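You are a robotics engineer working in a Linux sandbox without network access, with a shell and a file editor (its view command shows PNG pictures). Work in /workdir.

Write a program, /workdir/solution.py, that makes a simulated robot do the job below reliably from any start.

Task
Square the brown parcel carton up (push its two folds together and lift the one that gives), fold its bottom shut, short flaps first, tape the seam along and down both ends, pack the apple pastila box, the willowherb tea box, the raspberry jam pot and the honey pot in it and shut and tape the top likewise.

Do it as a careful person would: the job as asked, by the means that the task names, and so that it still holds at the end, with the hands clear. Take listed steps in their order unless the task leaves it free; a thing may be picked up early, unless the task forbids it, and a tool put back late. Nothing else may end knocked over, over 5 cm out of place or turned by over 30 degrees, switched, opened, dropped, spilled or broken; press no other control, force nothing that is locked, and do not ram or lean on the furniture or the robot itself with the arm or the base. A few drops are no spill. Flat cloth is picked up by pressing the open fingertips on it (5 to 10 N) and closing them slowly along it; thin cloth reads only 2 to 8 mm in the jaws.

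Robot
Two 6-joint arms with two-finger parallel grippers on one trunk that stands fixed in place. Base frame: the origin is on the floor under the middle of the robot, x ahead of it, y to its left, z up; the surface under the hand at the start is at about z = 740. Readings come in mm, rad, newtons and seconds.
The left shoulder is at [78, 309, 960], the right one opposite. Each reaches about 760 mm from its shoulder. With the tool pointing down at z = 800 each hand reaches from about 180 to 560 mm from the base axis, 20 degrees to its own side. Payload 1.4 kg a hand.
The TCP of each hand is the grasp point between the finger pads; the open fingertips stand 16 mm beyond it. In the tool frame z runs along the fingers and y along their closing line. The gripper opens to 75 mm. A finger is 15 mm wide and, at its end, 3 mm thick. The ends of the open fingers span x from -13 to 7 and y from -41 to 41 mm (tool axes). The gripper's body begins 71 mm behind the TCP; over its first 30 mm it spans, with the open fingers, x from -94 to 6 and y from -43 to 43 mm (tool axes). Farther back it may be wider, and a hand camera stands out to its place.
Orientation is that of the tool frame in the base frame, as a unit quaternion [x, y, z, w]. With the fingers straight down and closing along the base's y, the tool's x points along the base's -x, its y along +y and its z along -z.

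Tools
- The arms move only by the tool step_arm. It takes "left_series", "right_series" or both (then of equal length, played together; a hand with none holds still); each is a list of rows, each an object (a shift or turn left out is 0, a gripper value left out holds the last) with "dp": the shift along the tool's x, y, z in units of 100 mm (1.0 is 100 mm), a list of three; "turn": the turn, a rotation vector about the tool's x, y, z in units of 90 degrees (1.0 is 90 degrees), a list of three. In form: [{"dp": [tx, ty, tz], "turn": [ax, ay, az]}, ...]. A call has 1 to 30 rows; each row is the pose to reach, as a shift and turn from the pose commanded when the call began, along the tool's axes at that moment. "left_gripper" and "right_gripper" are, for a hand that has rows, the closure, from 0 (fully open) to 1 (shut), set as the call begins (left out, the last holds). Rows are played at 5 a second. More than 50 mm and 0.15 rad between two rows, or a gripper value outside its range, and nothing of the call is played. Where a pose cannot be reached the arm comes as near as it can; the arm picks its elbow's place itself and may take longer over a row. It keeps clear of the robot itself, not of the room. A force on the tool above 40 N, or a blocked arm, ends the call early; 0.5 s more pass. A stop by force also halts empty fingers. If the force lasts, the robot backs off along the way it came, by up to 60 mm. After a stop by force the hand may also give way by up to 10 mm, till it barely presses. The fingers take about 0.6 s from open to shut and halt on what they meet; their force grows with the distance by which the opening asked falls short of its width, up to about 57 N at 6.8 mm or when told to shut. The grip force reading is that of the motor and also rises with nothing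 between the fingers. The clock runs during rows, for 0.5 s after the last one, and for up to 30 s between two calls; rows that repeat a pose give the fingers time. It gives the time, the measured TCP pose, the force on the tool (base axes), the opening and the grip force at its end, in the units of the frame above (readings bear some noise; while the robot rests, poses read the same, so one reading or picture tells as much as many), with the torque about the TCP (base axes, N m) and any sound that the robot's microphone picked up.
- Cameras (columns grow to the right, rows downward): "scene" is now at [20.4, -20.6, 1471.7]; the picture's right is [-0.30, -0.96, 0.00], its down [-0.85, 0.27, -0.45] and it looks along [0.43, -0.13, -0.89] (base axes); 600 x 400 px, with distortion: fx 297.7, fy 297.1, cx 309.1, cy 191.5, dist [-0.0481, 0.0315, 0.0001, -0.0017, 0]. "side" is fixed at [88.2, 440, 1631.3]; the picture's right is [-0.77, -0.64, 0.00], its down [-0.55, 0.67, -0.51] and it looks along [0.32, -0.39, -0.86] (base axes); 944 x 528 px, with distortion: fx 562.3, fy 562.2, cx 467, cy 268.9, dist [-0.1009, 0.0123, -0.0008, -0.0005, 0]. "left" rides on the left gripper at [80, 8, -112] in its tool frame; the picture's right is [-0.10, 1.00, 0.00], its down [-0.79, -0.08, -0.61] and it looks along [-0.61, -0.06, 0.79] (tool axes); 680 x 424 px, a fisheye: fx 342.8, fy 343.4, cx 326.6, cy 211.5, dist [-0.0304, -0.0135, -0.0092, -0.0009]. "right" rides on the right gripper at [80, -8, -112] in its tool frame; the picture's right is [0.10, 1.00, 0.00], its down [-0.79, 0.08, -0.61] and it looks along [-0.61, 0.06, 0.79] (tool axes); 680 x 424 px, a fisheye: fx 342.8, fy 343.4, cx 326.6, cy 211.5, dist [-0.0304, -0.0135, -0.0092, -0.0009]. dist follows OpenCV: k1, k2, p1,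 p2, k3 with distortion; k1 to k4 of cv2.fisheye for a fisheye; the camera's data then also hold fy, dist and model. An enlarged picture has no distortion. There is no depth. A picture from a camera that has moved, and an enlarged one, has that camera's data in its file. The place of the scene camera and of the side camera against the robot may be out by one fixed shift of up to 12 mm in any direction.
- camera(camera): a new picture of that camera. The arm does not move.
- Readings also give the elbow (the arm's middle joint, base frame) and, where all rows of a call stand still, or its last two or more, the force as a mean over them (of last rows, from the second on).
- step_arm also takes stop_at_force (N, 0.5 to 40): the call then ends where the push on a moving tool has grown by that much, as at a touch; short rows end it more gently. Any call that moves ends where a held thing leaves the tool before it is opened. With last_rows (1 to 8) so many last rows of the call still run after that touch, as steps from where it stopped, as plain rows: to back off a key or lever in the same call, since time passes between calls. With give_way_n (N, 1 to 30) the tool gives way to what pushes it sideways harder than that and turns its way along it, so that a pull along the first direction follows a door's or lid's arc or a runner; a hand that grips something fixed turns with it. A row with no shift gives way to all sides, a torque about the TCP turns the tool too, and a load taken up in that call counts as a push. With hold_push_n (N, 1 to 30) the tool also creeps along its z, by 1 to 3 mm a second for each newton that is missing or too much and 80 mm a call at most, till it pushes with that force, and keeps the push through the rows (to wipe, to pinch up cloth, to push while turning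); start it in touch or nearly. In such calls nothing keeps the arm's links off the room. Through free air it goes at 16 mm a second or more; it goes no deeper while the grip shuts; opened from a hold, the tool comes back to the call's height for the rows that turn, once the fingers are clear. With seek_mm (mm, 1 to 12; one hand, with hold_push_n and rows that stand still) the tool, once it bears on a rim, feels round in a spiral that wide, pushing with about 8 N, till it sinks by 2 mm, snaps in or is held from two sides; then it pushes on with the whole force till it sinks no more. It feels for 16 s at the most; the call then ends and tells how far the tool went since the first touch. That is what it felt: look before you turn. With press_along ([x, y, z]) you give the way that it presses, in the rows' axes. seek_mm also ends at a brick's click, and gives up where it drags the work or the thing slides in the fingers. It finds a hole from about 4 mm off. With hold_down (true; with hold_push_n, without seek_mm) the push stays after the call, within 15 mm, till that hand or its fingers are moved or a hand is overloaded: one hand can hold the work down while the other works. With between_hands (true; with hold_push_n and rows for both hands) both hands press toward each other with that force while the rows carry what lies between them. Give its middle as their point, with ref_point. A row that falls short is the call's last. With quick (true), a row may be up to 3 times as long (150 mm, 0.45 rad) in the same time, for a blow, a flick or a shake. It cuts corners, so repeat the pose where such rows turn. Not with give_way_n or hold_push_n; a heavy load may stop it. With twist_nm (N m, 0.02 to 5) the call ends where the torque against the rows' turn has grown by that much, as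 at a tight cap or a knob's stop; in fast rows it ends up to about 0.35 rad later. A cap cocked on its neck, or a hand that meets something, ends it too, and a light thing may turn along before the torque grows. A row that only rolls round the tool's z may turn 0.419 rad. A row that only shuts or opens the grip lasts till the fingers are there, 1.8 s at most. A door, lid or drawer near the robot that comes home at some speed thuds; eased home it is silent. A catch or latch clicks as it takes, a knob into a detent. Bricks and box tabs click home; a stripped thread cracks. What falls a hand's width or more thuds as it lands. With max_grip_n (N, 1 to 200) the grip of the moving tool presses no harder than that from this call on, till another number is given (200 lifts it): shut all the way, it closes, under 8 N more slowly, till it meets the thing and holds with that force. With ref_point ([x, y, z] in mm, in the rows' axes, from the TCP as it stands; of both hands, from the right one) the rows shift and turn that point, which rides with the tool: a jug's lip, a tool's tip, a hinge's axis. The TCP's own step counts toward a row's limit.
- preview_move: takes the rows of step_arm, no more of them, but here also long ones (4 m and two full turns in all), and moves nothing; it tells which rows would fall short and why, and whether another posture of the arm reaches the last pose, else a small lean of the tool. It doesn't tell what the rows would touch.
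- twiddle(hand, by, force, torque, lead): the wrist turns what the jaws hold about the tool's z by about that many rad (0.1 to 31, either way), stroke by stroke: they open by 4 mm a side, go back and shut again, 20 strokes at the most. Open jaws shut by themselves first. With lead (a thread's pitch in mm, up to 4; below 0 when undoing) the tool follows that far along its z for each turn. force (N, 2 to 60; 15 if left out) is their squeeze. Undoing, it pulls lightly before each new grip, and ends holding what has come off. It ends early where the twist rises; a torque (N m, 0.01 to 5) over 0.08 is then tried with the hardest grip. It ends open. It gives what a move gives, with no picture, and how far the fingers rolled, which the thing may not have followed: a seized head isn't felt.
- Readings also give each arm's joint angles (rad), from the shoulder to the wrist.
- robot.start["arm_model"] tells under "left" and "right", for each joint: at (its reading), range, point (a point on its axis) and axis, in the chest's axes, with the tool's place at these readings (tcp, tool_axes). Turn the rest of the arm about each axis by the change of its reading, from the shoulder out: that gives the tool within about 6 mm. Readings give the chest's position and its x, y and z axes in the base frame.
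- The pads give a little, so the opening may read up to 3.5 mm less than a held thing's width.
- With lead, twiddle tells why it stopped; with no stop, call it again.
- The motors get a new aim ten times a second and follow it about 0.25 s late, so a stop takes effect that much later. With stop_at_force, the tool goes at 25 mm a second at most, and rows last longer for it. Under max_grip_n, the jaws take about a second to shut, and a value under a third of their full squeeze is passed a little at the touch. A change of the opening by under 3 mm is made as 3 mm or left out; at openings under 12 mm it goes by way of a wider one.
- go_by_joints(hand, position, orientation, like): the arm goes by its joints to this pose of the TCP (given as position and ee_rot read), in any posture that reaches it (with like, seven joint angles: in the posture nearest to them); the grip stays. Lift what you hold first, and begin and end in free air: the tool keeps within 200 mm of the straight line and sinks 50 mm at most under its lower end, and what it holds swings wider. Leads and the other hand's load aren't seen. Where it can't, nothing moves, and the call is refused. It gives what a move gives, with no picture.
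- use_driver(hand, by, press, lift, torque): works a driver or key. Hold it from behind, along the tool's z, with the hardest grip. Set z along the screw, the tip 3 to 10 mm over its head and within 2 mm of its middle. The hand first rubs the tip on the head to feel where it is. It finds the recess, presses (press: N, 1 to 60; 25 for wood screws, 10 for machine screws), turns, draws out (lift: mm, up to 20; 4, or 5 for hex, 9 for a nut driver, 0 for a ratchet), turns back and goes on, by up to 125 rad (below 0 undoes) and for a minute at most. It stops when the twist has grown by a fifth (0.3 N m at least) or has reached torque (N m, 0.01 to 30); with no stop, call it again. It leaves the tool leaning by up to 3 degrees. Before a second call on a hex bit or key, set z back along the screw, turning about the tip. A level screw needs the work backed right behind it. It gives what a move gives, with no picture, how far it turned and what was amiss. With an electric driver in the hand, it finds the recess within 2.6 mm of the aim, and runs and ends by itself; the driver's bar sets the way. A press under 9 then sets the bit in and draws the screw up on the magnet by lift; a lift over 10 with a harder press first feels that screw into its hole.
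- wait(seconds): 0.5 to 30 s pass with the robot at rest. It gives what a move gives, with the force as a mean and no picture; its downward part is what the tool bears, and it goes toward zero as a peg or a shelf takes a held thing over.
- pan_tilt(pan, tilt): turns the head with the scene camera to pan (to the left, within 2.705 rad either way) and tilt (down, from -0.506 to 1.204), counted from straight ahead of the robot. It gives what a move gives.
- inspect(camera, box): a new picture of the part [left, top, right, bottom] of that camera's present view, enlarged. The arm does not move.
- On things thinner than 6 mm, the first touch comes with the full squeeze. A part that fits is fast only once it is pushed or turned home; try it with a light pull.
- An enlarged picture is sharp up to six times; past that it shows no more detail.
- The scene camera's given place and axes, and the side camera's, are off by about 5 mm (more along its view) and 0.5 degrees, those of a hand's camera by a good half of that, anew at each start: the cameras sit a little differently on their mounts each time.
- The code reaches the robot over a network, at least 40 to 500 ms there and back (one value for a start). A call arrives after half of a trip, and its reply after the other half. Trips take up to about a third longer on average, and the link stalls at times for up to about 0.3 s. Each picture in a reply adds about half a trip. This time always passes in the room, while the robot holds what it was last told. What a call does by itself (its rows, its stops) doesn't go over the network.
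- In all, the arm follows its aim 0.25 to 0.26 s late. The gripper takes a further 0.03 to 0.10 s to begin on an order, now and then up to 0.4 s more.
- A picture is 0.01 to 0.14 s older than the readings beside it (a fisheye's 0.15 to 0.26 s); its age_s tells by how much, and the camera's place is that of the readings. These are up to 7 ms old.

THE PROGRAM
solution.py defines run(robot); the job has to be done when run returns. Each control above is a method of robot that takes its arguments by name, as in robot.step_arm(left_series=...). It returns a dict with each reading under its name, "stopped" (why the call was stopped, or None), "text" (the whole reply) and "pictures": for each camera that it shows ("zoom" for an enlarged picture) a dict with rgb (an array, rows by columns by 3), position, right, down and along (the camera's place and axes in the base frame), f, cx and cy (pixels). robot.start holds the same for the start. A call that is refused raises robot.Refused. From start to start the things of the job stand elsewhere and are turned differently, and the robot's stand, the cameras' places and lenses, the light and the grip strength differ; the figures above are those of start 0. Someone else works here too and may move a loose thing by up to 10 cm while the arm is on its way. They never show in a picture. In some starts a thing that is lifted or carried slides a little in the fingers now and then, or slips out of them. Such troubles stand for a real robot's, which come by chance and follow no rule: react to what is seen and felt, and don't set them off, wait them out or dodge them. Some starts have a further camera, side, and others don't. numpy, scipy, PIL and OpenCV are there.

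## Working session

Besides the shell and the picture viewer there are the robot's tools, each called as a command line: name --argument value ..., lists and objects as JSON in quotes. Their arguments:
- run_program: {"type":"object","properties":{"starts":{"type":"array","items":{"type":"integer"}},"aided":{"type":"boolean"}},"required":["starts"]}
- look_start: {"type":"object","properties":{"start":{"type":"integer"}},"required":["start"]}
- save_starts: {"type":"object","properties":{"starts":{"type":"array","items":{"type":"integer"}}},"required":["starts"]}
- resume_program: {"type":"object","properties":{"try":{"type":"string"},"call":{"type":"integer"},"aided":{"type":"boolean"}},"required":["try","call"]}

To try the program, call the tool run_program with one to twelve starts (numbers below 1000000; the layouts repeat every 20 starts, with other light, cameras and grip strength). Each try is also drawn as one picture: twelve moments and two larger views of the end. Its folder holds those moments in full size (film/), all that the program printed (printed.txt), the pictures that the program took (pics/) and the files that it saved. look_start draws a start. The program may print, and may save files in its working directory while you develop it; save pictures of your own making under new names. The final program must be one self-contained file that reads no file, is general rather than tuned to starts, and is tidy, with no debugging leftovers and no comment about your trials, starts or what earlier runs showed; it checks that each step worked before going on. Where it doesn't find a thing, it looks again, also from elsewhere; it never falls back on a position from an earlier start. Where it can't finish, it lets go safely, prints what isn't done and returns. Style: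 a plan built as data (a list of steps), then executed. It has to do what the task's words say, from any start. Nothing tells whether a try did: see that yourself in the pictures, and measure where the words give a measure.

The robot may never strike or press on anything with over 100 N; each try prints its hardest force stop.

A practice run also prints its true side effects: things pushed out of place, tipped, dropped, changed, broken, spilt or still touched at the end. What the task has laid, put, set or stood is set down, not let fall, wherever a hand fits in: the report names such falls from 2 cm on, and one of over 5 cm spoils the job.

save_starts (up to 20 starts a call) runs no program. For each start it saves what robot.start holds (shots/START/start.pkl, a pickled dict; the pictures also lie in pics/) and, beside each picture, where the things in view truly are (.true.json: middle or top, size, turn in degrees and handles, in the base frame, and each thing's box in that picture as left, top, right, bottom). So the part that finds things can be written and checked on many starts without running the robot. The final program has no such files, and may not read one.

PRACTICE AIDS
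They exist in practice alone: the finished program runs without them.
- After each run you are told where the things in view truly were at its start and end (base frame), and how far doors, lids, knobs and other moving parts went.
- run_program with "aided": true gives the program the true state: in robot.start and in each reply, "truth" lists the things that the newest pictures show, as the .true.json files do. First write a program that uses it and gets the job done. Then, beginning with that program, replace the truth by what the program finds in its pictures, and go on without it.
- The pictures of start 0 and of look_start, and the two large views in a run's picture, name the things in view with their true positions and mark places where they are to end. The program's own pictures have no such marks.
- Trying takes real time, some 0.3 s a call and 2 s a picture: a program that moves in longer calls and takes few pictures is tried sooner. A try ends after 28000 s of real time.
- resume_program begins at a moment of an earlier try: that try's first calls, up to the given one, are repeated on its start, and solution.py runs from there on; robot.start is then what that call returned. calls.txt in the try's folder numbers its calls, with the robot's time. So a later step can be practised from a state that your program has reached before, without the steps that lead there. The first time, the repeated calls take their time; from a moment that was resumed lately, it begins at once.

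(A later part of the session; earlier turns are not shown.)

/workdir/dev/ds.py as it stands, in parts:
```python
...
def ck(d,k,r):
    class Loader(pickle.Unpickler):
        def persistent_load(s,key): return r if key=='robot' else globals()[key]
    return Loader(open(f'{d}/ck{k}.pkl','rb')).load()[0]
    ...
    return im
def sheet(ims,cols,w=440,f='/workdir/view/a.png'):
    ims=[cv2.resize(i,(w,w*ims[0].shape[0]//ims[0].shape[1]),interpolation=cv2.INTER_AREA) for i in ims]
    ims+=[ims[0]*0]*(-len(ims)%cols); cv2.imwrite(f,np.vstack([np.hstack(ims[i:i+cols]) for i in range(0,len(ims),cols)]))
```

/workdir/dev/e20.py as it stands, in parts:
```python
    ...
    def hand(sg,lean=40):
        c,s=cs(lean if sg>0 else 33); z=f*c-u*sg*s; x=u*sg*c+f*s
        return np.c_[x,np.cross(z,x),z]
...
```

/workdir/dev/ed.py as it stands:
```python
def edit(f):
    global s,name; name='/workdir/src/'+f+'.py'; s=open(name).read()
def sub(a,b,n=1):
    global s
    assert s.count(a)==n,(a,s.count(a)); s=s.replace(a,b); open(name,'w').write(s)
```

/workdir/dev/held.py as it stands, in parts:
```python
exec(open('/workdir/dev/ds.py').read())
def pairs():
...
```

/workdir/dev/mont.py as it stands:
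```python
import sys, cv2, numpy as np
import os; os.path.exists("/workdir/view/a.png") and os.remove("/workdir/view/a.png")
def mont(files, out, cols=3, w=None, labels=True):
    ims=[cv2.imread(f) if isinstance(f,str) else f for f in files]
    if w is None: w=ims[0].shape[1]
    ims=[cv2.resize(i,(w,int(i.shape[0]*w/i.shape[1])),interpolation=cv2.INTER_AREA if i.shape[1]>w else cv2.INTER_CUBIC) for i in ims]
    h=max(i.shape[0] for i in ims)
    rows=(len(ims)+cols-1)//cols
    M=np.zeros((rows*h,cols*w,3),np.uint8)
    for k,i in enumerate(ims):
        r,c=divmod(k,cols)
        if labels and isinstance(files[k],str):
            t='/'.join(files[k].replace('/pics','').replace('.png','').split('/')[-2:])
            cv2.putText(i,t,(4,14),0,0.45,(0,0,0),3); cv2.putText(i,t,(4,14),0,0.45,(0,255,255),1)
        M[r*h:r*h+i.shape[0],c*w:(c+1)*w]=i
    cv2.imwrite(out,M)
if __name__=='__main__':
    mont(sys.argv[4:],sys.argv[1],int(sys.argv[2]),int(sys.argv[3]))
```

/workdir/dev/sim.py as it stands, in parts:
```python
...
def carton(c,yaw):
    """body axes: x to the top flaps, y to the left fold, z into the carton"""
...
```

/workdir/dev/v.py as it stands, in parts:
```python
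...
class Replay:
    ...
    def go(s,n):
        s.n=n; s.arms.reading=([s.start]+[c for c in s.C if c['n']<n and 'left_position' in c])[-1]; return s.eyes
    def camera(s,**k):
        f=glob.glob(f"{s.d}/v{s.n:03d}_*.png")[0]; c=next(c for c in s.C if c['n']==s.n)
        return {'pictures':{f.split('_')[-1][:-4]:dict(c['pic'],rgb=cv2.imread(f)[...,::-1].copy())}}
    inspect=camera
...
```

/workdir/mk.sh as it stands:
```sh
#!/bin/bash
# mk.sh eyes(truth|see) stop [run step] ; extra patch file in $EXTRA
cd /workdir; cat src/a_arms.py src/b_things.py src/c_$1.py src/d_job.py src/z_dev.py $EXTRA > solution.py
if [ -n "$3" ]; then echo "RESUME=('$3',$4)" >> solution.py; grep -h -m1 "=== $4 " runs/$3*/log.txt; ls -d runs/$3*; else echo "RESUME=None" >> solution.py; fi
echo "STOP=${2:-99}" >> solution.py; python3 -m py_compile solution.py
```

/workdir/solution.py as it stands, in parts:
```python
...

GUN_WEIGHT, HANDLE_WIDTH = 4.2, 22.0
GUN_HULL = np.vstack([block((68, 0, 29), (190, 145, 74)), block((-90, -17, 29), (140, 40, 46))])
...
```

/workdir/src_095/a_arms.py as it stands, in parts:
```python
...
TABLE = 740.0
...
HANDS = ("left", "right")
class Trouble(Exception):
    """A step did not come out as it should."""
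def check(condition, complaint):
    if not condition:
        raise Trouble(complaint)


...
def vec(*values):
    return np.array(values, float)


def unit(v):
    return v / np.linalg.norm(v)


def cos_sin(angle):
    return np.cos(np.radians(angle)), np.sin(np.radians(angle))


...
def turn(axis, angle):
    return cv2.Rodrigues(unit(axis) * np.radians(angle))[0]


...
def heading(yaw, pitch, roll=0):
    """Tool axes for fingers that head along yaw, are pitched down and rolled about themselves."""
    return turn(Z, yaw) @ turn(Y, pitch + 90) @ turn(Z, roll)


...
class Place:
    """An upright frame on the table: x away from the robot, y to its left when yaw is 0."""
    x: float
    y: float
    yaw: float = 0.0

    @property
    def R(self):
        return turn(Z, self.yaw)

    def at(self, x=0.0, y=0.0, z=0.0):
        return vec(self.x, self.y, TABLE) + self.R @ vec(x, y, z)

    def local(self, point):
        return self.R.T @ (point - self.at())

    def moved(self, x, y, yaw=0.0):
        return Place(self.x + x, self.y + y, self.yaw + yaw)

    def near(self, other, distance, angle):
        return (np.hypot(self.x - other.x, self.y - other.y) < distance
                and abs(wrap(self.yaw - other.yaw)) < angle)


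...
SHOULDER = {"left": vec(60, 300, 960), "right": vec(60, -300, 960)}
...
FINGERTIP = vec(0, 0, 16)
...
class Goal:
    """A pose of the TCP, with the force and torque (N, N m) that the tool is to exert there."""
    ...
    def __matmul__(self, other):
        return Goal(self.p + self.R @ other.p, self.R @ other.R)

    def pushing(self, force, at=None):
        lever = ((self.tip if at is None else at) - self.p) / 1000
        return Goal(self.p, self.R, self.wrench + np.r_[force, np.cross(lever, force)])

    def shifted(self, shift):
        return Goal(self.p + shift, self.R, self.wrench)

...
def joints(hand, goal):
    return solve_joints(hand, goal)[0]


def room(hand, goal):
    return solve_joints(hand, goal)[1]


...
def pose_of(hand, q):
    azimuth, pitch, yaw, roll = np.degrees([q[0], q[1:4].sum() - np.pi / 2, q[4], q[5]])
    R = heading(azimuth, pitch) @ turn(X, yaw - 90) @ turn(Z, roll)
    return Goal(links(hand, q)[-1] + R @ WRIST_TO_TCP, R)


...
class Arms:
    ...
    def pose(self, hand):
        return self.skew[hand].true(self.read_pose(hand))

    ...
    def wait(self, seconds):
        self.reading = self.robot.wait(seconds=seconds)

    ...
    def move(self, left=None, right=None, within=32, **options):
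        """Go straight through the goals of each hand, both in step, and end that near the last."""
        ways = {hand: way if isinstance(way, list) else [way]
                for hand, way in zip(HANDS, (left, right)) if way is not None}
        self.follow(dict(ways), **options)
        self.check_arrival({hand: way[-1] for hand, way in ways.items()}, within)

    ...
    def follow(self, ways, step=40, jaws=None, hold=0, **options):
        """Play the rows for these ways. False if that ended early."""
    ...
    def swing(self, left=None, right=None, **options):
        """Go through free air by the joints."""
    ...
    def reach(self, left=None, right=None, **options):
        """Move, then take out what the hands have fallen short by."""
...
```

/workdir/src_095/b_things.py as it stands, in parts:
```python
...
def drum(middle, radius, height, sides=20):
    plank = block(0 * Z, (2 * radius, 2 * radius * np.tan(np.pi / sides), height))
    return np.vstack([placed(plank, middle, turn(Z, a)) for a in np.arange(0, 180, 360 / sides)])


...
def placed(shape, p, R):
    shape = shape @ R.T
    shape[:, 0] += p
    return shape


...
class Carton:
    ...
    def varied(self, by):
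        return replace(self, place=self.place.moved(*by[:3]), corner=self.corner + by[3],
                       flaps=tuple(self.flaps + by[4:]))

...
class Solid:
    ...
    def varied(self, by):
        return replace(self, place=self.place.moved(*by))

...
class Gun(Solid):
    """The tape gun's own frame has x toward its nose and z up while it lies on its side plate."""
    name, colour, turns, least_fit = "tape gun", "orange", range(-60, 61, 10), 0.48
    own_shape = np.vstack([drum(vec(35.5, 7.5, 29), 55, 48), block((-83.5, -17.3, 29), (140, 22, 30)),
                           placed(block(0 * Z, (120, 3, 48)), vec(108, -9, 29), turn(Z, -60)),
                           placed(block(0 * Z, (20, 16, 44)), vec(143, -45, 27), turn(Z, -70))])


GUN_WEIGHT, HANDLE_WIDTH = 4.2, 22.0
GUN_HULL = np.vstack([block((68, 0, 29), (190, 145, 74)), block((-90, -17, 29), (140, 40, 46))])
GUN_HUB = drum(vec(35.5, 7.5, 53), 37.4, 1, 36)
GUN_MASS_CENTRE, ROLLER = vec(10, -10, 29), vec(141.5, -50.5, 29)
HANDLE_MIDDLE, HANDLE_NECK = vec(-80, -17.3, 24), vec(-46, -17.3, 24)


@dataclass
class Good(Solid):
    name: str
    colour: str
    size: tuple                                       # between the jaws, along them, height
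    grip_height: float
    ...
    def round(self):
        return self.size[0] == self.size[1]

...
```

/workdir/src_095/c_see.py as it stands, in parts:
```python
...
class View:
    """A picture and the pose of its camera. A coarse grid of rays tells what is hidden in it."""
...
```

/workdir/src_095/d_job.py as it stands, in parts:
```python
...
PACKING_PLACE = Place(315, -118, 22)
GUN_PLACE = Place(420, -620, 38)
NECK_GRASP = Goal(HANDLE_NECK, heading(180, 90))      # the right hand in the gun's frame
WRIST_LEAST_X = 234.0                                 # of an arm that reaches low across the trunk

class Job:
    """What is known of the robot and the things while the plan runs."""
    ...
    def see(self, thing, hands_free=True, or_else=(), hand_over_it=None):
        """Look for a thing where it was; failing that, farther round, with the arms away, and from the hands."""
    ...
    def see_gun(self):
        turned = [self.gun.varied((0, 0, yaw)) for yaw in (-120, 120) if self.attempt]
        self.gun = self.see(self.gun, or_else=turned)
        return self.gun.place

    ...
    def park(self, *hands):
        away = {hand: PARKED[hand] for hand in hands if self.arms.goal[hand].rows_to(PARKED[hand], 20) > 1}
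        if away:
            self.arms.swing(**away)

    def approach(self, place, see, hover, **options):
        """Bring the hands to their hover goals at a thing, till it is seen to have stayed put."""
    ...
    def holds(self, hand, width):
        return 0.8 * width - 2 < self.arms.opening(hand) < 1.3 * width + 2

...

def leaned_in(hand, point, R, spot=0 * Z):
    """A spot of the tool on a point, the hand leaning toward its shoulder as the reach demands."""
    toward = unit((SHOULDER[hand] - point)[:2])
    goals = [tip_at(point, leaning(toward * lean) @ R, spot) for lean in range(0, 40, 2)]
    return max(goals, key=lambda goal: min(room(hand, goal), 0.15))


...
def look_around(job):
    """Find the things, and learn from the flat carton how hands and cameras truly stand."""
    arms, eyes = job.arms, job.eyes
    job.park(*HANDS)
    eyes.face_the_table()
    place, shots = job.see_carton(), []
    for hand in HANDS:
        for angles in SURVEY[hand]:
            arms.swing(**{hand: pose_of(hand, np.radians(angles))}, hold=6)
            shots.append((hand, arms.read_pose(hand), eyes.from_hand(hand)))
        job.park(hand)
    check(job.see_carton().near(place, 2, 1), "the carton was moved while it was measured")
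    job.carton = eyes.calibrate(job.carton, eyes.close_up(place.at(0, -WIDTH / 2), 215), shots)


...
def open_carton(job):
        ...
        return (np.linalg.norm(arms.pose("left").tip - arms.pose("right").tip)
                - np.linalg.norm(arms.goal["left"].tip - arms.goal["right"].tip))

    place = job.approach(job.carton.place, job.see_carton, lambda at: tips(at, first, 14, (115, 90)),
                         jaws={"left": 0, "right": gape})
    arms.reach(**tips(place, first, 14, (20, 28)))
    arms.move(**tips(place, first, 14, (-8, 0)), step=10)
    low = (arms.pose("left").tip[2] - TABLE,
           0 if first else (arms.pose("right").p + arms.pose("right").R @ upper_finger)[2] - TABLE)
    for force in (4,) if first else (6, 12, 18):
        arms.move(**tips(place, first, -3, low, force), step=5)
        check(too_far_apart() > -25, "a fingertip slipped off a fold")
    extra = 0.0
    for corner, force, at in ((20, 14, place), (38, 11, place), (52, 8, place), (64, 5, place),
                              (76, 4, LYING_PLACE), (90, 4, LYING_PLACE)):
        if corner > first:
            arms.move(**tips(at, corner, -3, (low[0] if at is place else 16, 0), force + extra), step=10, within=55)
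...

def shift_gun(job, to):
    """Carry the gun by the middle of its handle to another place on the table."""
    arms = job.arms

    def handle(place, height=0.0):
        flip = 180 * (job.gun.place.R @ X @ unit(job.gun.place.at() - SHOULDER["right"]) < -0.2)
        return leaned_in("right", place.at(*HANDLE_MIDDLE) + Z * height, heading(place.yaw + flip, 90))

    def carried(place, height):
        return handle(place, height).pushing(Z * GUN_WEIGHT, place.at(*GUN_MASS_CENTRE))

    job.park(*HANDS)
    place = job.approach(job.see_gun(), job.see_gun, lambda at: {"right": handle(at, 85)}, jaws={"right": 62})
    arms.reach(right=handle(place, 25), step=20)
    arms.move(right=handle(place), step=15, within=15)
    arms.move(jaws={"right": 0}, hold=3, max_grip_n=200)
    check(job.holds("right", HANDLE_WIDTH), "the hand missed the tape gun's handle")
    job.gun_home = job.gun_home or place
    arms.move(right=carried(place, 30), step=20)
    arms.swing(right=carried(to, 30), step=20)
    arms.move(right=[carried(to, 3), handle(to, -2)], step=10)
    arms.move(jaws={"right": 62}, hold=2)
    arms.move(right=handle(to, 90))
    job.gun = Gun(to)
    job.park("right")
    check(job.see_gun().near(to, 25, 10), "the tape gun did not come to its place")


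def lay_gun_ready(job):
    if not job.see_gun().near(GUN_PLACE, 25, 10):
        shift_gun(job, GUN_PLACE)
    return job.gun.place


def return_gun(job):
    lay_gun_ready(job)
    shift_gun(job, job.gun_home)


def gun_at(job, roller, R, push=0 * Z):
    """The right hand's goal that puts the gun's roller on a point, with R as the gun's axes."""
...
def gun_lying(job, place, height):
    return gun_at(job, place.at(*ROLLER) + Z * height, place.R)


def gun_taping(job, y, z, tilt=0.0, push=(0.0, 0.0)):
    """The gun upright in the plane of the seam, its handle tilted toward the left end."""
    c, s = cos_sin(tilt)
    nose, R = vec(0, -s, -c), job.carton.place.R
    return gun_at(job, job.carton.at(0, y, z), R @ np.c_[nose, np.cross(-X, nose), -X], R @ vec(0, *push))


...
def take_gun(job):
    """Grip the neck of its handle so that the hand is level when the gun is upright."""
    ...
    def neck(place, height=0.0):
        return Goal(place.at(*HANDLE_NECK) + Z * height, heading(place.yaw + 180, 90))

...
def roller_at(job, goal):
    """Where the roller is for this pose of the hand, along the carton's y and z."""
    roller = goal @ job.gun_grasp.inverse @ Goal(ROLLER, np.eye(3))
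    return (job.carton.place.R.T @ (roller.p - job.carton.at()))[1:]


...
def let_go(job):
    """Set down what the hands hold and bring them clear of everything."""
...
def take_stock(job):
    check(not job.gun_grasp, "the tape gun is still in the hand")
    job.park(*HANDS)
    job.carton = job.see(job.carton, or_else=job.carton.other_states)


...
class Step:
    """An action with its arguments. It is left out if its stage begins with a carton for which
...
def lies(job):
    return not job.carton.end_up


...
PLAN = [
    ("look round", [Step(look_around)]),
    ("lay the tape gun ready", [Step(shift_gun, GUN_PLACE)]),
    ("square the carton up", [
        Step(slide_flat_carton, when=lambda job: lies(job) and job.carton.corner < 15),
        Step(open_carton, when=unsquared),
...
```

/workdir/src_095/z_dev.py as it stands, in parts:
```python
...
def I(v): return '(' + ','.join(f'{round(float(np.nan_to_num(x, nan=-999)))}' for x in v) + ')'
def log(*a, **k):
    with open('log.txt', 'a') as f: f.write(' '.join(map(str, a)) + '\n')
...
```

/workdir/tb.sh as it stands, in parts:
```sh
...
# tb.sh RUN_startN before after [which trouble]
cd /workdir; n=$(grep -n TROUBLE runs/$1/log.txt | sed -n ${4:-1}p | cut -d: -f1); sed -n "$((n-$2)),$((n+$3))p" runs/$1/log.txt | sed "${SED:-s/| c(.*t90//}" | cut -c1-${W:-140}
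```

```bash
cd /workdir && cat dev/v.py; cat > /tmp/top.py <<'E'
exec(open('/workdir/dev/ds.py').read())
d='/workdir/runs/095_start34'; r=Replay(d); job=ck(d,2,r)
n=[c['n'] for c in r.C if c['call']=='camera'][0]; r.go(n); p=r.camera()['pictures']['scene']; v=View(p,job.eyes.mount['scene'])
xs,ys=np.meshgrid(np.arange(950,50,-1.5),np.arange(400,-950,-1.5),indexing='ij')
P=np.c_[xs.ravel(),ys.ravel(),np.full(xs.size,740.)]; L=(P-v.pose.p)@v.pose.R; u=L[:,:2]/L[:,2:]; r2=(u**2).sum(1,keepdims=True); k=p['dist']
px=(u*(1+k[0]*r2+k[1]*r2**2)*v.focus+v.centre).reshape(*xs.shape,2).astype(np.float32)
im=cv2.remap(v.rgb[...,::-1].copy(),px[...,0],px[...,1],cv2.INTER_CUBIC)
for x in range(100,950,100): cv2.line(im,(0,int((950-x)/1.5)),(900,int((950-x)/1.5)),(0,255,255),1); cv2.putText(im,str(x),(0,int((950-x)/1.5)),0,.4,(0,0,255))
for y in range(-900,400,100): cv2.line(im,(int((400-y)/1.5),0),(int((400-y)/1.5),600),(0,255,255),1); cv2.putText(im,str(y),(int((400-y)/1.5),595),0,.4,(0,0,255))
cv2.imwrite('/workdir/view/a.png',im)
E
python3 /tmp/top.py
```

```text
import sys, json, glob, pickle, time, numpy as np
exec(''.join(open(f'/workdir/src/{f}.py').read() for f in ('a_arms','b_things','c_see','d_job')))
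np.set_printoptions(precision=1,suppress=True,linewidth=200)
class Replay:
    def __init__(s,d):
        s.d=d; s.C=pickle.load(open(d+'/calls.pkl','rb')); s.start=next(c for c in s.C if 'left_position' in c); s.arms=Arms(s); s.eyes=Eyes(s,s.arms)
        s.T={t['name']:t for c in s.C for t in c.get('truth',[])}
    def go(s,n):
        s.n=n; s.arms.reading=([s.start]+[c for c in s.C if c['n']<n and 'left_position' in c])[-1]; return s.eyes
    def camera(s,**k):
        f=glob.glob(f"{s.d}/v{s.n:03d}_*.png")[0]; c=next(c for c in s.C if c['n']==s.n)
        return {'pictures':{f.split('_')[-1][:-4]:dict(c['pic'],rgb=cv2.imread(f)[...,::-1].copy())}}
    inspect=camera
def draw(view,thing,pose=None,cm=False):
    im=view.rgb[...,::-1].copy(); m=view.colour(thing.colour)
    if cm: im=np.dstack([np.nan_to_num(m)*200]*3).astype(np.uint8)
    im[np.isnan(m),0]=200
    o=Outline(view,pose or view.pose,m,thing.shape,4)
    for u,v in o.targets: cv2.circle(im,(round(u),round(v)),1,(0,0,255),-1)
    for u,v in view.project(o.points(thing.shape),pose): cv2.circle(im,(round(u),round(v)),1,(0,255,0),-1)
    return im
_fit=fit; FITS=[]
def fit(*a,**k): r=_fit(*a,**k); FITS.append(r+(a,)); return r
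```

View /workdir/view/a.png

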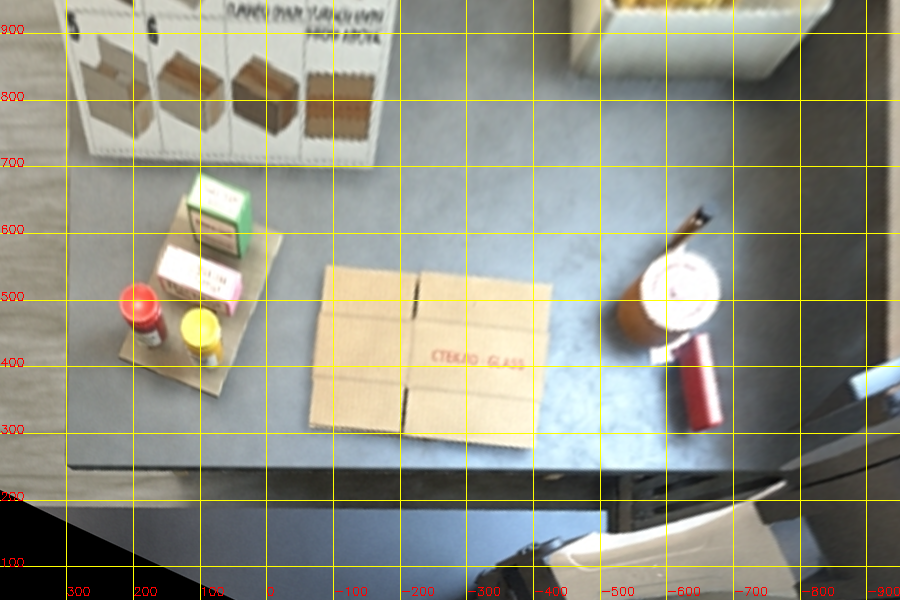

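```bash
cd /workdir && python3 - <<'E'
exec(open('/workdir/dev/ed.py').read())
edit('b_things')
sub('''    @property
    def shape(self):
        return placed(self.own_shape, self.place.at(), self.place.R)


class Gun(Solid):
    """The tape gun's own frame has x toward its nose and z up while it lies on its side plate."""
''','''    @property
    def frame(self):
        return Goal(self.place.at(), self.place.R)

    @property
    def shape(self):
        return placed(self.own_shape, self.frame.p, self.frame.R)


@dataclass
class Gun(Solid):
    """The tape gun's own frame has x toward its nose and z up while it lies on its side plate."""
    roll: float = 0.0                                 # about x: 90 on its belly, -90 on its back
''')
sub('''vec(143, -45, 27), turn(Z, -70))])
''','''vec(143, -45, 27), turn(Z, -70))])

    @property
    def frame(self):
        c, s = cos_sin(self.roll)
        R = self.place.R @ turn(Y, {90: -7, -90: -21}.get(self.roll, 0)) @ turn(X, self.roll)
        heights = self.own_shape @ R[2]
        lowest = (heights[:, 0] - np.abs(heights[:, 1:]).sum(1) / 2).min()
        return Goal(self.place.at(z=5 * abs(c) - lowest), R)

    @property
    def other_states(self):
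        """How it may lie after a fall."""
        return [Gun(self.place.moved(0, 0, yaw), roll) for roll in (0, 90, -90, 180) for yaw in (0, -120, 120)]
''')
sub('''GUN_HUB = drum(vec(35.5, 7.5, 53), 37.4, 1, 36)
GUN_MASS_CENTRE, ROLLER = vec(10, -10, 29), vec(141.5, -50.5, 29)
HANDLE_MIDDLE, HANDLE_NECK = vec(-80, -17.3, 24), vec(-46, -17.3, 24)''','''GUN_HUB = drum(vec(35.5, 7.5, 53), 37.4, 1, 36)
GUN_MASS_CENTRE, TAPE_ROLL, ROLLER = vec(10, -10, 29), vec(35.5, 7.5, 29), vec(141.5, -50.5, 29)
HANDLE_MIDDLE, HANDLE_NECK = vec(-80, -17.3, 29), vec(-46, -17.3, 24)''')
edit('a_arms')
sub('''    @property
    def tip(self):
        return self.p + self.R @ FINGERTIP
''','''    def at(self, spot):
        return self.p + self.R @ spot

    @property
    def tip(self):
        return self.at(FINGERTIP)
''')
sub("return Goal(self.p + self.R @ other.p, self.R @ other.R)","return Goal(self.at(other.p), self.R @ other.R)")
edit('d_job')
sub('''(arms.pose("right").p + arms.pose("right").R @ upper_finger)[2]''','''arms.pose("right").at(upper_finger)[2]''')
sub('''    roller = goal @ job.gun_grasp.inverse @ Goal(ROLLER, np.eye(3))
    return (job.carton.place.R.T @ (roller.p - job.carton.at()))[1:]''','''    return (job.carton.place.R.T @ ((goal @ job.gun_grasp.inverse).at(ROLLER) - job.carton.at()))[1:]''')
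sub('''        turned = [self.gun.varied((0, 0, yaw)) for yaw in (-120, 120) if self.attempt]
        self.gun = self.see(self.gun, or_else=turned)''','''        self.gun = self.see(self.gun, or_else=self.gun.other_states if self.attempt else ())''')
sub('''def leaned_in(hand, point, R, spot=0 * Z):''','''def leaned_in(hand, point, R, spot=0 * Z, most=38):''')
sub("for lean in range(0, 40, 2)]","for lean in range(0, most + 1, 2)]")
a=s.index('def shift_gun'); b=s.index('def return_gun')
sub(s[a:b],'''def shift_gun(job, to):
    """Carry the gun by the middle of its handle to a place, turned as near to it as the wrist
    allows. If it lies upside down, stand it on its back there."""
    arms = job.arms

    def handle(place, height=0.0):
        flip = 180 * (place.R @ X @ unit(place.at() - SHOULDER["right"]) < -0.2)
        point = replace(job.gun, place=place).frame.at(HANDLE_MIDDLE) + Z * (height - 5)
        return leaned_in("right", point, heading(place.yaw + flip, 90), most=50)

    def carried(gun, height):
        return (gun.frame @ grasp).pushing(Z * GUN_WEIGHT, gun.frame.at(GUN_MASS_CENTRE)).shifted(Z * height)

    place = job.approach(job.gun.place, job.see_gun, lambda at: {"right": handle(at, 85)}, jaws={"right": 62})
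    arms.swing(right=handle(place, 60))
    arms.reach(right=handle(place, 25), step=20)
    arms.move(right=handle(place), step=15, within=15)
    arms.move(jaws={"right": 0}, hold=3, max_grip_n=200)
    check(job.holds("right", HANDLE_WIDTH), "the hand missed the tape gun's handle")
    job.gun_home, grasp = job.gun_home or place, job.gun.frame.inverse @ handle(place)
    ends = [Gun(to.moved(0, 0, yaw), -100 if job.gun.roll else 0) for yaw in sorted(range(-180, 180, 10), key=abs)]
    end = max(ends, key=lambda gun: min(room("right", carried(gun, 30)), 0.1))
    arms.move(right=carried(job.gun, 30), step=20)
    arms.swing(right=carried(end, 30), step=20)
    arms.move(right=[carried(end, 3), carried(end, -2).slack], step=10)
    arms.move(jaws={"right": 62}, hold=2)
    job.gun, hand = end, carried(end, 0).slack
    arms.move(right=hand.shifted(-90 * hand.R @ Z))
    job.park("right")


def lay_gun_over(job):
    """Tip a gun that stands on an edge onto its side plate."""
    def finger(aside, height):
        point = job.gun.frame.at(TAPE_ROLL + Z * aside) + Z * height
        return leaned_in("right", point, heading(-35, 90), FINGERTIP, most=50)

    job.arms.swing(right=finger(60, 100), jaws={"right": 0})
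    job.arms.reach(right=finger(60, 35), step=20)
    job.arms.move(right=[finger(-35, 35), finger(-35, 100)], step=10)
    job.park("right")


def lay_gun(job, to=GUN_PLACE):
    """Have the gun lie on its side plate at a place, from however it lies."""
    job.park(*HANDS)
    for _ in range(7):
        if job.see_gun().near(to, 25, 10) and not job.gun.roll:
            return job.gun.place
        if job.gun.roll % 180:
            lay_gun_over(job)
        else:
            shift_gun(job, TURNING_PLACE if job.gun.roll else to)
    raise Trouble("the tape gun does not come to its place")


''')
sub('''    lay_gun_ready(job)
    shift_gun(job, job.gun_home)''','''    lay_gun(job, job.gun_home)''')
sub('''    job.park(*HANDS)
    place = job.approach(lay_gun_ready(job), partial(lay_gun_ready, job), lambda at: {"right": neck(at, 100)},
                         jaws={"right": 62})''','''    place = job.approach(lay_gun(job), job.see_gun, lambda at: {"right": neck(at, 100)}, jaws={"right": 62})''')
sub("[Step(shift_gun, GUN_PLACE)]","[Step(lay_gun)]")
sub("GUN_PLACE = Place(420, -620, 38)\n","GUN_PLACE = Place(420, -620, 38)\nTURNING_PLACE = Place(490, -540, -120)                # for a gun that has fallen upside down\n")
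E
cat > dev/drop.py <<'E'

def drop_test(job):
    rng = np.random.default_rng(SEED); arms = job.arms
    for k in range(NDROP):
        job.attempt = 0
        take_gun(job)
        up = gun_taping(job, -260, 60); a, b = joints("right", up), joints("right", gun_lying(job, GUN_PLACE, 130))
        arms.swing(right=up)
        share = rng.uniform(0, 0.8)
        arms.swing(right=replace(pose_of("right", a + (b - a) * share), wrench=up.wrench))
        arms.follow({"right": [pose_of("right", a + (b - a) * (share + rng.choice([-0.15, 0.15])))]}, jaws={"right": 60})
        arms.wait(1); arms.follow({}, jaws={"right": 0}, hold=3)
        let_go(job); t = arms.robot.T['red tape gun']; log('DROP', k, round(share, 2), I(t['centre']), t['yaw'], t['tilt'])
        for job.attempt in (1, 2, 3):
            try:
                take_stock(job); lay_gun(job); log('RECOVERED'); break
            except Trouble as e: log('TROUBLE', e); let_go(job)
        else: raise Halt
    raise Halt
for _n, _s in PLAN:
    for _t in _s:
        if _t.action is take_gun: _t.action = drop_test
_sg = Job.see_gun
def _see_gun(self):
    try: return _sg(self)
    finally: t = self.arms.robot.T.get('red tape gun'); log('   GUN roll', self.gun.roll, 'true', t and (I(t['centre']), t['yaw'], t['tilt']))
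Job.see_gun = _see_gun
SEED, NDROP = 1, 6
E
EXTRA=dev/drop.py ./mk.sh see 99 095_start34 15
```

```text
=== 15 @158 take_gun t=329 cpu=9
runs/095_start34
```

```bash
cd /workdir && python3 - <<'E'
exec(open('/workdir/dev/ed.py').read())
edit('d_job')
sub("Place(490, -540, -120)","Place(470, -590, -120)")
sub("    job.gun_home, grasp = job.gun_home or place, job.gun.frame.inverse @ handle(place)\n","    grasp = job.gun.frame.inverse @ handle(place)\n")
sub('''if self.attempt else ())
''','''if self.attempt else ())
        self.gun_home = self.gun_home or self.gun.place
''')
E
EXTRA=dev/drop.py ./mk.sh see 99 095_start34 15
```

```text
=== 15 @158 take_gun t=329 cpu=9
runs/095_start34
```

resume_program --try "095_start34" --call 158 --aided true

```text
start 34: the program ran to its end; ended at 416 s after 51 calls; force stops 0; side effects: none; picture: runs/097_start34/film.png
truly, at the start (base frame, mm): brown parcel carton middle [421.0, -172.0, 742.0], turned -96.0 degrees; apple pastila box middle [510.0, 96.0, 765.0], turned -111.0 degrees; brown parcel carton inside top [377.0, -168.0, 813.0], turned -96.0 degrees; willowherb tea box middle [588.0, 65.0, 783.0], turned -111.0 degrees; raspberry jam pot middle [444.0, 169.0, 785.0], turned -111.0 degrees; honey pot middle [412.0, 87.0, 785.0], turned -111.0 degrees; brown parcel carton left bottom flap middle [342.0, -134.0, 748.0], turned to 0.0 degrees (shut 90.0, open 0.0); brown parcel carton front bottom flap middle [335.0, -164.0, 742.0], turned to 0.0 degrees (shut 90.0, open 0.0); brown parcel carton left wall middle [424.0, -142.0, 748.0], turned to 2.0 degrees (shut 90.0, open 0.0); brown parcel carton back bottom flap middle [322.0, -303.0, 751.0], turned to 0.0 degrees (shut 90.0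, open 0.0); brown parcel carton back wall middle [408.0, -312.0, 751.0], turned to 178.0 degrees (shut 90.0, open 0.0); brown parcel carton left top flap middle [506.0, -150.0, 748.0], turned to 0.0 degrees (shut 90.0, open 0.0); brown parcel carton front top flap middle [507.0, -181.0, 742.0], turned to 0.0 degrees (shut 90.0, open 0.0); brown parcel carton right wall middle [405.0, -342.0, 744.0], turned to 2.0 degrees (shut 90.0, open 0.0); brown parcel carton back top flap middle [494.0, -320.0, 751.0], turned to 0.0 degrees (shut 90.0, open 0.0); brown parcel carton right top flap middle [487.0, -349.0, 744.0], turned to -0.0 degrees (shut 90.0, open 0.0)
truly, at the end (base frame, mm): brown parcel carton middle [369.0, -183.0, 861.0], turned -90.0 degrees; apple pastila box middle [510.0, 96.0, 765.0], turned -111.0 degrees; brown parcel carton inside top [441.0, -183.0, 906.0], turned -90.0 degrees; willowherb tea box middle [588.0, 65.0, 783.0], turned -111.0 degrees; raspberry jam pot middle [444.0, 169.0, 785.0], turned -111.0 degrees; honey pot middle [412.0, 87.0, 785.0], turned -111.0 degrees; red tape gun middle [352.0, -687.0, 767.0], turned 100.0 degrees; radio tuning knob middle [400.0, -808.0, 946.0], turned to 0.0 degrees (shut 0.0, open 270.0); radio volume knob middle [447.0, -809.0, 946.0], turned to 0.0 degrees (shut 0.0, open 270.0); brown parcel carton right wall middle [440.0, -285.0, 861.0], turned to 89.8 degrees (shut 90.0, open 0.0); brown parcel carton right bottom flap middle [440.0, -249.0, 911.0], turned to 85.3 degrees (shut 90.0, open 0.0); radio middle [499.0, -861.0, 986.0], turned 179.0 degrees; brown parcel carton right top flap middle [440.0, -285.0, 779.0], turned to 0.0 degrees (shut 90.0, open 0.0); brown parcel carton front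 bottom flap middle [391.0, -183.0, 940.0], turned to 38.0 degrees (shut 90.0, open 0.0)
truly, parts that move: brown parcel carton left bottom flap turns from 90 (shut) to 0 (open) degrees: 0 at the start, -0.4 to 104.9 on the way, 85.5 at the end; brown parcel carton front bottom flap turns from 90 (shut) to 0 (open) degrees: 0 at the start, -1.3 to 72.8 on the way, 38 at the end; brown parcel carton left wall turns from 90 (shut) to 0 (open) degrees: 2 at the start, 2 to 135 on the way, 89.8 at the end; brown parcel carton back bottom flap turns from 90 (shut) to 0 (open) degrees: 0 at the start, -6.3 to 77.8 on the way, 36.3 at the end; brown parcel carton back wall turns from 90 (shut) to 0 (open) degrees: 178 at the start, 45 to 178 on the way, 90.2 at the end; brown parcel carton left top flap turns from 90 (shut) to 0 (open) degrees: 0 at the start, 0 to 0 on the way, -0 at the end; brown parcel carton front top flap turns from 90 (shut) to 0 (open) degrees: 0 at the start, -1.5 to 3.8 on the way, -0.5 at the end; brown parcel carton right wall turns from 90 (shut) to 0 (open) degrees: 2 at the start, 2 to 135 on the way, 89.8 at the end
```

```bash
cd /workdir && d=$(ls -d runs/* | tail -1); echo $d; grep -E "DROP|GUN|RECOV|TROUBLE|CRASH|see tape|shift_gun|lay_gun_over|!!" $d/log.txt | sed 's/| c(.*t90//' | cut -c1-150 | head -90
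```

```text
runs/097_start34
[160] . see tape gun (419,-620,39) err(-8,-1,0) 1.0/0.82
   GUN roll 0.0 true ('(427,-619,769)', 39.0, 0)
[162] . see tape gun (419,-620,39) err(-8,-1,0) 0.9/0.79 0.9/0.79
   GUN roll 0.0 true ('(427,-619,769)', 39.0, 0)
DROP 0 0.41 (369,-678,767) 103.0 176
[181] . see tape gun (359,-679,101) err(-9,-1,-2) 1.0/0.09 1.0/0.35 1.0/0.09 1.0/0.35
   GUN roll 180 true ('(368,-678,767)', 103.0, 176)
[183] . see tape gun (357,-681,101) err(-8,-2,-1) 0.9/0.67 0.9/0.68 0.9/0.37 1.0/0.40
   GUN roll 180 true ('(365,-679,767)', 102.0, 175)
[184] shift_gun:1289 R(352,-756,864) e(-7,11,54) F(-9,14,15) o62 
TROUBLE the right hand is held up
[191] . see tape gun (355,-683,100) err(-8,-2,-2) 0.8/0.66 0.8/0.67 0.9/0.36 1.0/0.40
   GUN roll 180 true ('(363,-681,767)', 102.0, 176)
TROUBLE the right hand is held up
[199] . see tape gun (349,-685,100) err(-9,-1,-1) 0.8/0.64 0.8/0.64 0.9/0.34 1.0/0.43
   GUN roll 180 true ('(358,-684,767)', 101.0, 176)
[201] . see tape gun (348,-687,99) err(-9,-2,-2) 0.8/0.68 0.8/0.68 0.8/0.44 1.0/0.38
   GUN roll 180 true ('(357,-685,767)', 101.0, 176)
[202] shift_gun:1289 R(335,-753,858) e(-12,21,49) F(-11,14,16) o61 
TROUBLE the right hand is held up
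```

```bash
cd /workdir && sed -n '/DROP 0/,/TROUBLE/p' runs/097_start34/log.txt | cut -c1-130; python3 dev/mont.py view/a.png 2 560 runs/097_start34/v181_zoom.png runs/097_start34/v183_zoom.png
```

```text
DROP 0 0.41 (369,-678,767) 103.0 176
[180] . see carton (438,-181,0) err(-3,2,0) k88 f(85,86,37,35) 1.0/0.87 1.0/0.44 1.0/0.45 1.0/0.48
[181] . see tape gun (359,-679,101) err(-9,-1,-2) 1.0/0.09 1.0/0.35 1.0/0.09 1.0/0.35
   GUN roll 180 true ('(368,-678,767)', 103.0, 176)
[182] approach:936 R(350,-755,867) e(-11,11,32) F(-11,15,8) o61 | c(369,-183,861) y0 t90
[183] . see tape gun (357,-681,101) err(-8,-2,-1) 0.9/0.67 0.9/0.68 0.9/0.37 1.0/0.40
   GUN roll 180 true ('(365,-679,767)', 102.0, 175)
[184] shift_gun:1289 R(352,-756,864) e(-7,11,54) F(-9,14,15) o62 | c(369,-183,861) y0 t90
TROUBLE the right hand is held up
```

View /workdir/view/a.png

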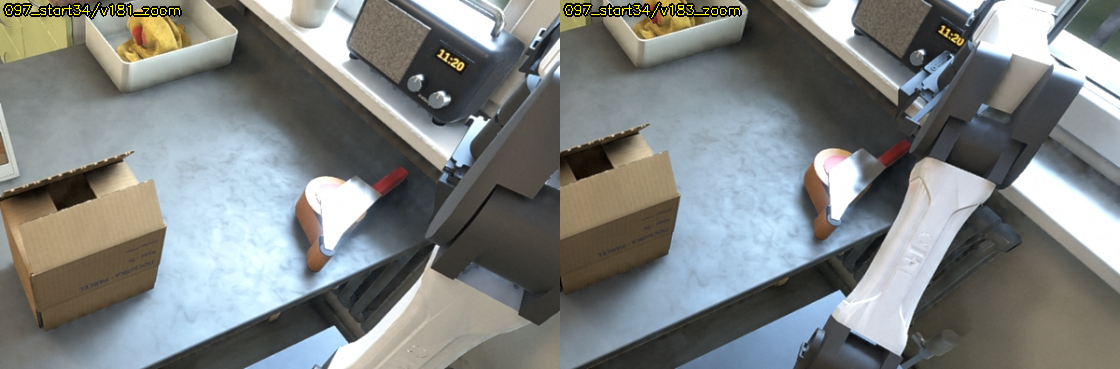

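```bash
cd /workdir && python3 - <<'E'
exec(open('/workdir/dev/ed.py').read())
edit('d_job')
a=s.index('def shift_gun'); b=s.index('    def carried(gun')
sub(s[a:b],'''def about_handle(gun, height=0.0):
    flip = 180 * (gun.place.R @ X @ unit(gun.place.at() - SHOULDER["right"]) < -0.2)
    return leaned_in("right", gun.frame.at(HANDLE_MIDDLE) + Z * (height - 5), heading(gun.place.yaw + flip, 90), most=20)


def shift_gun(job, to):
    """Carry the gun by the middle of its handle to a place, turned as near to it as the wrist
    allows. If it lies upside down, stand it on its back there."""
    arms = job.arms

''')
a=s.index('    place = job.approach(job.gun.place, job.see_gun'); b=s.index('    arms.move(jaws={"right": 0}, hold=3, max_grip_n=200)\n    check(job.holds("right", HANDLE_WIDTH), "the hand missed the tape gun\'s handle")\n    grasp')
sub(s[a:b],'''    job.approach(job.gun.place, job.see_gun, lambda at: {"right": about_handle(job.gun, 85)}, jaws={"right": 62})
    arms.swing(right=about_handle(job.gun, 60))
    arms.reach(right=about_handle(job.gun, 25), step=20)
    arms.move(right=about_handle(job.gun), step=15, within=15)
''')
sub("job.gun.frame.inverse @ handle(place)","job.gun.frame.inverse @ about_handle(job.gun)")
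sub('''def lay_gun(job, to=GUN_PLACE):''','''def draw_gun_in(job):
    """Drag it with two fingertips on its roll to where the hand has room at its handle."""
    def fingers(point, height, force=0.0):
        top = vec(*point[:2], TABLE + GUN_THICKNESS + height)
        return leaned_in("right", top, heading(-10, 90), FINGERTIP, most=50).pushing(-Z * force)

    begin, end = job.gun.frame.at(TAPE_ROLL), CLEAR_PLACE.at()
    job.arms.swing(right=fingers(begin, 50), jaws={"right": 40})
    job.arms.move(right=[fingers(begin, 15), fingers(begin, 0, 14)], step=15)
    job.arms.move(right=fingers(end, 0, 14), step=12, within=70)
    job.arms.move(right=fingers(end, 50), step=20)
    job.gun = job.gun.varied((*(end - begin)[:2], 0))
    job.park("right")


def lay_gun(job, to=GUN_PLACE):''')
sub('''            lay_gun_over(job)
        else:''','''            lay_gun_over(job)
        elif about_handle(job.gun).p[1] < HAND_LEAST_Y or room("right", about_handle(job.gun, 85)) < 0.1:
            draw_gun_in(job)
        else:''')
sub("TURNING_PLACE = Place(470, -590, -120)                # for a gun that has fallen upside down\n","CLEAR_PLACE, TURNING_PLACE = Place(450, -520), Place(470, -590, -120)     # for a gun that has fallen\n")
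sub("WRIST_LEAST_X = 234.0 ","HAND_LEAST_Y = -695.0                                 # under the window sill\nWRIST_LEAST_X = 234.0 ")
E
cat > dev/drop2.py <<'E'

def drop_test(job):
    rng = np.random.default_rng(SEED); arms = job.arms
    for k in range(NDROP):
        job.attempt = 0
        take_gun(job)
        up = gun_taping(job, -260, 60); a, b = joints("right", up), joints("right", gun_lying(job, GUN_PLACE, 130))
E
EXTRA=dev/drop.py ./mk.sh see 99 095_start34 15; cat > dl.sh <<'E'
#!/bin/bash
cd /workdir; d=$(ls -d runs/* | tail -1); echo $d; sed -n "/DROP ${1:-0}/,\$p" $d/log.txt | grep -E "DROP|GUN|RECOV|TROUBLE|CRASH|NONE|${2:-shift_gun|lay_gun_over|draw_gun}|!!" | sed 's/| c(.*t90//' | cut -c1-130 | uniq | head -${3:-70}
E
chmod +x dl.sh; rm dev/drop2.py
```

```text
=== 15 @158 take_gun t=329 cpu=9
runs/095_start34
```

resume_program --try "095_start34" --call 158 --aided true

```text
start 34: the program ran to its end; ended at 371 s after 25 calls; force stops 0; side effects: none; picture: runs/098_start34/film.png
truly, at the start (base frame, mm): brown parcel carton middle [421.0, -172.0, 742.0], turned -96.0 degrees; apple pastila box middle [510.0, 96.0, 765.0], turned -111.0 degrees; brown parcel carton inside top [377.0, -168.0, 813.0], turned -96.0 degrees; willowherb tea box middle [588.0, 65.0, 783.0], turned -111.0 degrees; raspberry jam pot middle [444.0, 169.0, 785.0], turned -111.0 degrees; honey pot middle [412.0, 87.0, 785.0], turned -111.0 degrees; brown parcel carton left bottom flap middle [342.0, -134.0, 748.0], turned to 0.0 degrees (shut 90.0, open 0.0); brown parcel carton front bottom flap middle [335.0, -164.0, 742.0], turned to 0.0 degrees (shut 90.0, open 0.0); brown parcel carton left wall middle [424.0, -142.0, 748.0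], turned to 2.0 degrees (shut 90.0, open 0.0); brown parcel carton back bottom flap middle [322.0, -303.0, 751.0], turned to 0.0 degrees (shut 90.0, open 0.0); brown parcel carton back wall middle [408.0, -312.0, 751.0], turned to 178.0 degrees (shut 90.0, open 0.0); brown parcel carton left top flap middle [506.0, -150.0, 748.0], turned to 0.0 degrees (shut 90.0, open 0.0); brown parcel carton front top flap middle [507.0, -181.0, 742.0], turned to 0.0 degrees (shut 90.0, open 0.0); brown parcel carton right wall middle [405.0, -342.0, 744.0], turned to 2.0 degrees (shut 90.0, open 0.0); brown parcel carton back top flap middle [494.0, -320.0, 751.0], turned to 0.0 degrees (shut 90.0, open 0.0); brown parcel carton right top flap middle [487.0, -349.0, 744.0], turned to -0.0 degrees (shut 90.0, open 0.0)
truly, at the end (base frame, mm): brown parcel carton middle [369.0, -183.0, 861.0], turned -90.0 degrees; apple pastila box middle [510.0, 96.0, 765.0], turned -111.0 degrees; brown parcel carton inside top [441.0, -183.0, 906.0], turned -90.0 degrees; willowherb tea box middle [588.0, 65.0, 783.0], turned -111.0 degrees; raspberry jam pot middle [444.0, 169.0, 785.0], turned -111.0 degrees; honey pot middle [412.0, 87.0, 785.0], turned -111.0 degrees; radio tuning knob middle [392.0, -802.0, 946.0], turned to 0.0 degrees (shut 0.0, open 270.0); radio volume knob middle [438.0, -802.0, 946.0], turned to 0.0 degrees (shut 0.0, open 270.0); brown parcel carton right wall middle [440.0, -285.0, 861.0], turned to 89.8 degrees (shut 90.0, open 0.0); radio middle [490.0, -854.0, 986.0], turned -180.0 degrees; brown parcel carton right bottom flap middle [440.0, -249.0, 911.0], turned to 85.3 degrees (shut 90.0, open 0.0); red tape gun middle [541.0, -717.0, 769.0], turned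 83.0 degrees; brown parcel carton right top flap middle [440.0, -285.0, 779.0], turned to 0.0 degrees (shut 90.0, open 0.0); brown parcel carton front bottom flap middle [391.0, -183.0, 940.0], turned to 38.0 degrees (shut 90.0, open 0.0)
truly, parts that move: brown parcel carton left bottom flap turns from 90 (shut) to 0 (open) degrees: 0 at the start, 0 to 85.5 on the way, 85.5 at the end; brown parcel carton front bottom flap turns from 90 (shut) to 0 (open) degrees: 0 at the start, 0 to 38 on the way, 38 at the end; brown parcel carton left wall turns from 90 (shut) to 0 (open) degrees: 2 at the start, 2 to 89.8 on the way, 89.8 at the end; brown parcel carton back bottom flap turns from 90 (shut) to 0 (open) degrees: 0 at the start, 0 to 36.3 on the way, 36.3 at the end; brown parcel carton back wall turns from 90 (shut) to 0 (open) degrees: 178 at the start, 90.2 to 178 on the way, 90.2 at the end; brown parcel carton left top flap turns from 90 (shut) to 0 (open) degrees: 0 at the start, 0 to 0 on the way, -0 at the end; brown parcel carton front top flap turns from 90 (shut) to 0 (open) degrees: 0 at the start, -0.5 to 0 on the way, -0.5 at the end; brown parcel carton right wall turns from 90 (shut) to 0 (open) degrees: 2 at the start, 2 to 89.8 on the way, 89.8 at the end
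```

```bash
cd /workdir && ./dl.sh
```

```text
runs/098_start34
DROP 0 0.41 (541,-717,769) 83.0 0
   GUN roll 0.0 true ('(541,-717,769)', 83.0, 0)
CRASH ot carry_out(job, 'TROUBLE ' + name, steps): log('GAVE UP'); break
    take_stock(job); lay_gun(job); log('RECOVERED'); break
    draw_gun_in(job)
  File "solution.py", line 1326, in draw_gun_in
    top = vec(*point[:2], TABLE + GUN_THICKNESS + height)
NameError: name 'GUN_THICKNESS' is not defined
```

```bash
cd /workdir && python3 - <<'E'
exec(open('/workdir/dev/ed.py').read())
edit('b_things')
sub("GUN_WEIGHT, HANDLE_WIDTH = 4.2, 22.0","GUN_WEIGHT, GUN_THICKNESS, HANDLE_WIDTH = 4.2, 54.0, 22.0")
E
EXTRA=dev/drop.py ./mk.sh see 99 095_start34 15; python3 -m pyflakes solution.py 2>&1 | head -5
```

```text
=== 15 @158 take_gun t=329 cpu=9
runs/095_start34
python3.13: No module named pyflakes
```

resume_program --try "095_start34" --call 158 --aided true

```text
start 34: the program ran to its end; ended at 892 s after 302 calls; force stops 3, the hardest at 41 N; side effects: none; picture: runs/099_start34/film.png
truly, at the start (base frame, mm): brown parcel carton middle [421.0, -172.0, 742.0], turned -96.0 degrees; apple pastila box middle [510.0, 96.0, 765.0], turned -111.0 degrees; brown parcel carton inside top [377.0, -168.0, 813.0], turned -96.0 degrees; willowherb tea box middle [588.0, 65.0, 783.0], turned -111.0 degrees; raspberry jam pot middle [444.0, 169.0, 785.0], turned -111.0 degrees; honey pot middle [412.0, 87.0, 785.0], turned -111.0 degrees; brown parcel carton left bottom flap middle [342.0, -134.0, 748.0], turned to 0.0 degrees (shut 90.0, open 0.0); brown parcel carton front bottom flap middle [335.0, -164.0, 742.0], turned to 0.0 degrees (shut 90.0, open 0.0); brown parcel carton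 left wall middle [424.0, -142.0, 748.0], turned to 2.0 degrees (shut 90.0, open 0.0); brown parcel carton back bottom flap middle [322.0, -303.0, 751.0], turned to 0.0 degrees (shut 90.0, open 0.0); brown parcel carton back wall middle [408.0, -312.0, 751.0], turned to 178.0 degrees (shut 90.0, open 0.0); brown parcel carton left top flap middle [506.0, -150.0, 748.0], turned to 0.0 degrees (shut 90.0, open 0.0); brown parcel carton front top flap middle [507.0, -181.0, 742.0], turned to 0.0 degrees (shut 90.0, open 0.0); brown parcel carton right wall middle [405.0, -342.0, 744.0], turned to 2.0 degrees (shut 90.0, open 0.0); brown parcel carton back top flap middle [494.0, -320.0, 751.0], turned to 0.0 degrees (shut 90.0, open 0.0); brown parcel carton right top flap middle [487.0, -349.0, 744.0], turned to -0.0 degrees (shut 90.0, open 0.0)
truly, at the end (base frame, mm): brown parcel carton middle [369.0, -183.0, 861.0], turned -90.0 degrees; apple pastila box middle [510.0, 96.0, 765.0], turned -111.0 degrees; brown parcel carton inside top [441.0, -183.0, 906.0], turned -90.0 degrees; willowherb tea box middle [588.0, 65.0, 783.0], turned -111.0 degrees; raspberry jam pot middle [444.0, 169.0, 785.0], turned -111.0 degrees; honey pot middle [412.0, 87.0, 785.0], turned -111.0 degrees; radio tuning knob middle [392.0, -802.0, 946.0], turned to 0.0 degrees (shut 0.0, open 270.0); radio volume knob middle [438.0, -802.0, 946.0], turned to 0.0 degrees (shut 0.0, open 270.0); red tape gun middle [486.0, -559.0, 769.0], turned 103.0 degrees; brown parcel carton right wall middle [440.0, -285.0, 861.0], turned to 89.8 degrees (shut 90.0, open 0.0); radio middle [490.0, -854.0, 986.0], turned -180.0 degrees; brown parcel carton right bottom flap middle [440.0, -249.0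, 911.0], turned to 85.3 degrees (shut 90.0, open 0.0); brown parcel carton right top flap middle [440.0, -285.0, 779.0], turned to 0.0 degrees (shut 90.0, open 0.0); brown parcel carton front bottom flap middle [391.0, -183.0, 940.0], turned to 38.0 degrees (shut 90.0, open 0.0)
truly, parts that move: brown parcel carton left bottom flap turns from 90 (shut) to 0 (open) degrees: 0 at the start, 0 to 85.5 on the way, 85.5 at the end; brown parcel carton front bottom flap turns from 90 (shut) to 0 (open) degrees: 0 at the start, 0 to 38 on the way, 38 at the end; brown parcel carton left wall turns from 90 (shut) to 0 (open) degrees: 2 at the start, 2 to 89.8 on the way, 89.8 at the end; brown parcel carton back bottom flap turns from 90 (shut) to 0 (open) degrees: 0 at the start, 0 to 36.3 on the way, 36.3 at the end; brown parcel carton back wall turns from 90 (shut) to 0 (open) degrees: 178 at the start, 90.2 to 178 on the way, 90.2 at the end; brown parcel carton left top flap turns from 90 (shut) to 0 (open) degrees: 0 at the start, 0 to 0 on the way, -0 at the end; brown parcel carton front top flap turns from 90 (shut) to 0 (open) degrees: 0 at the start, -0.5 to 0 on the way, -0.5 at the end; brown parcel carton right wall turns from 90 (shut) to 0 (open) degrees: 2 at the start, 2 to 89.8 on the way, 89.8 at the end
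```

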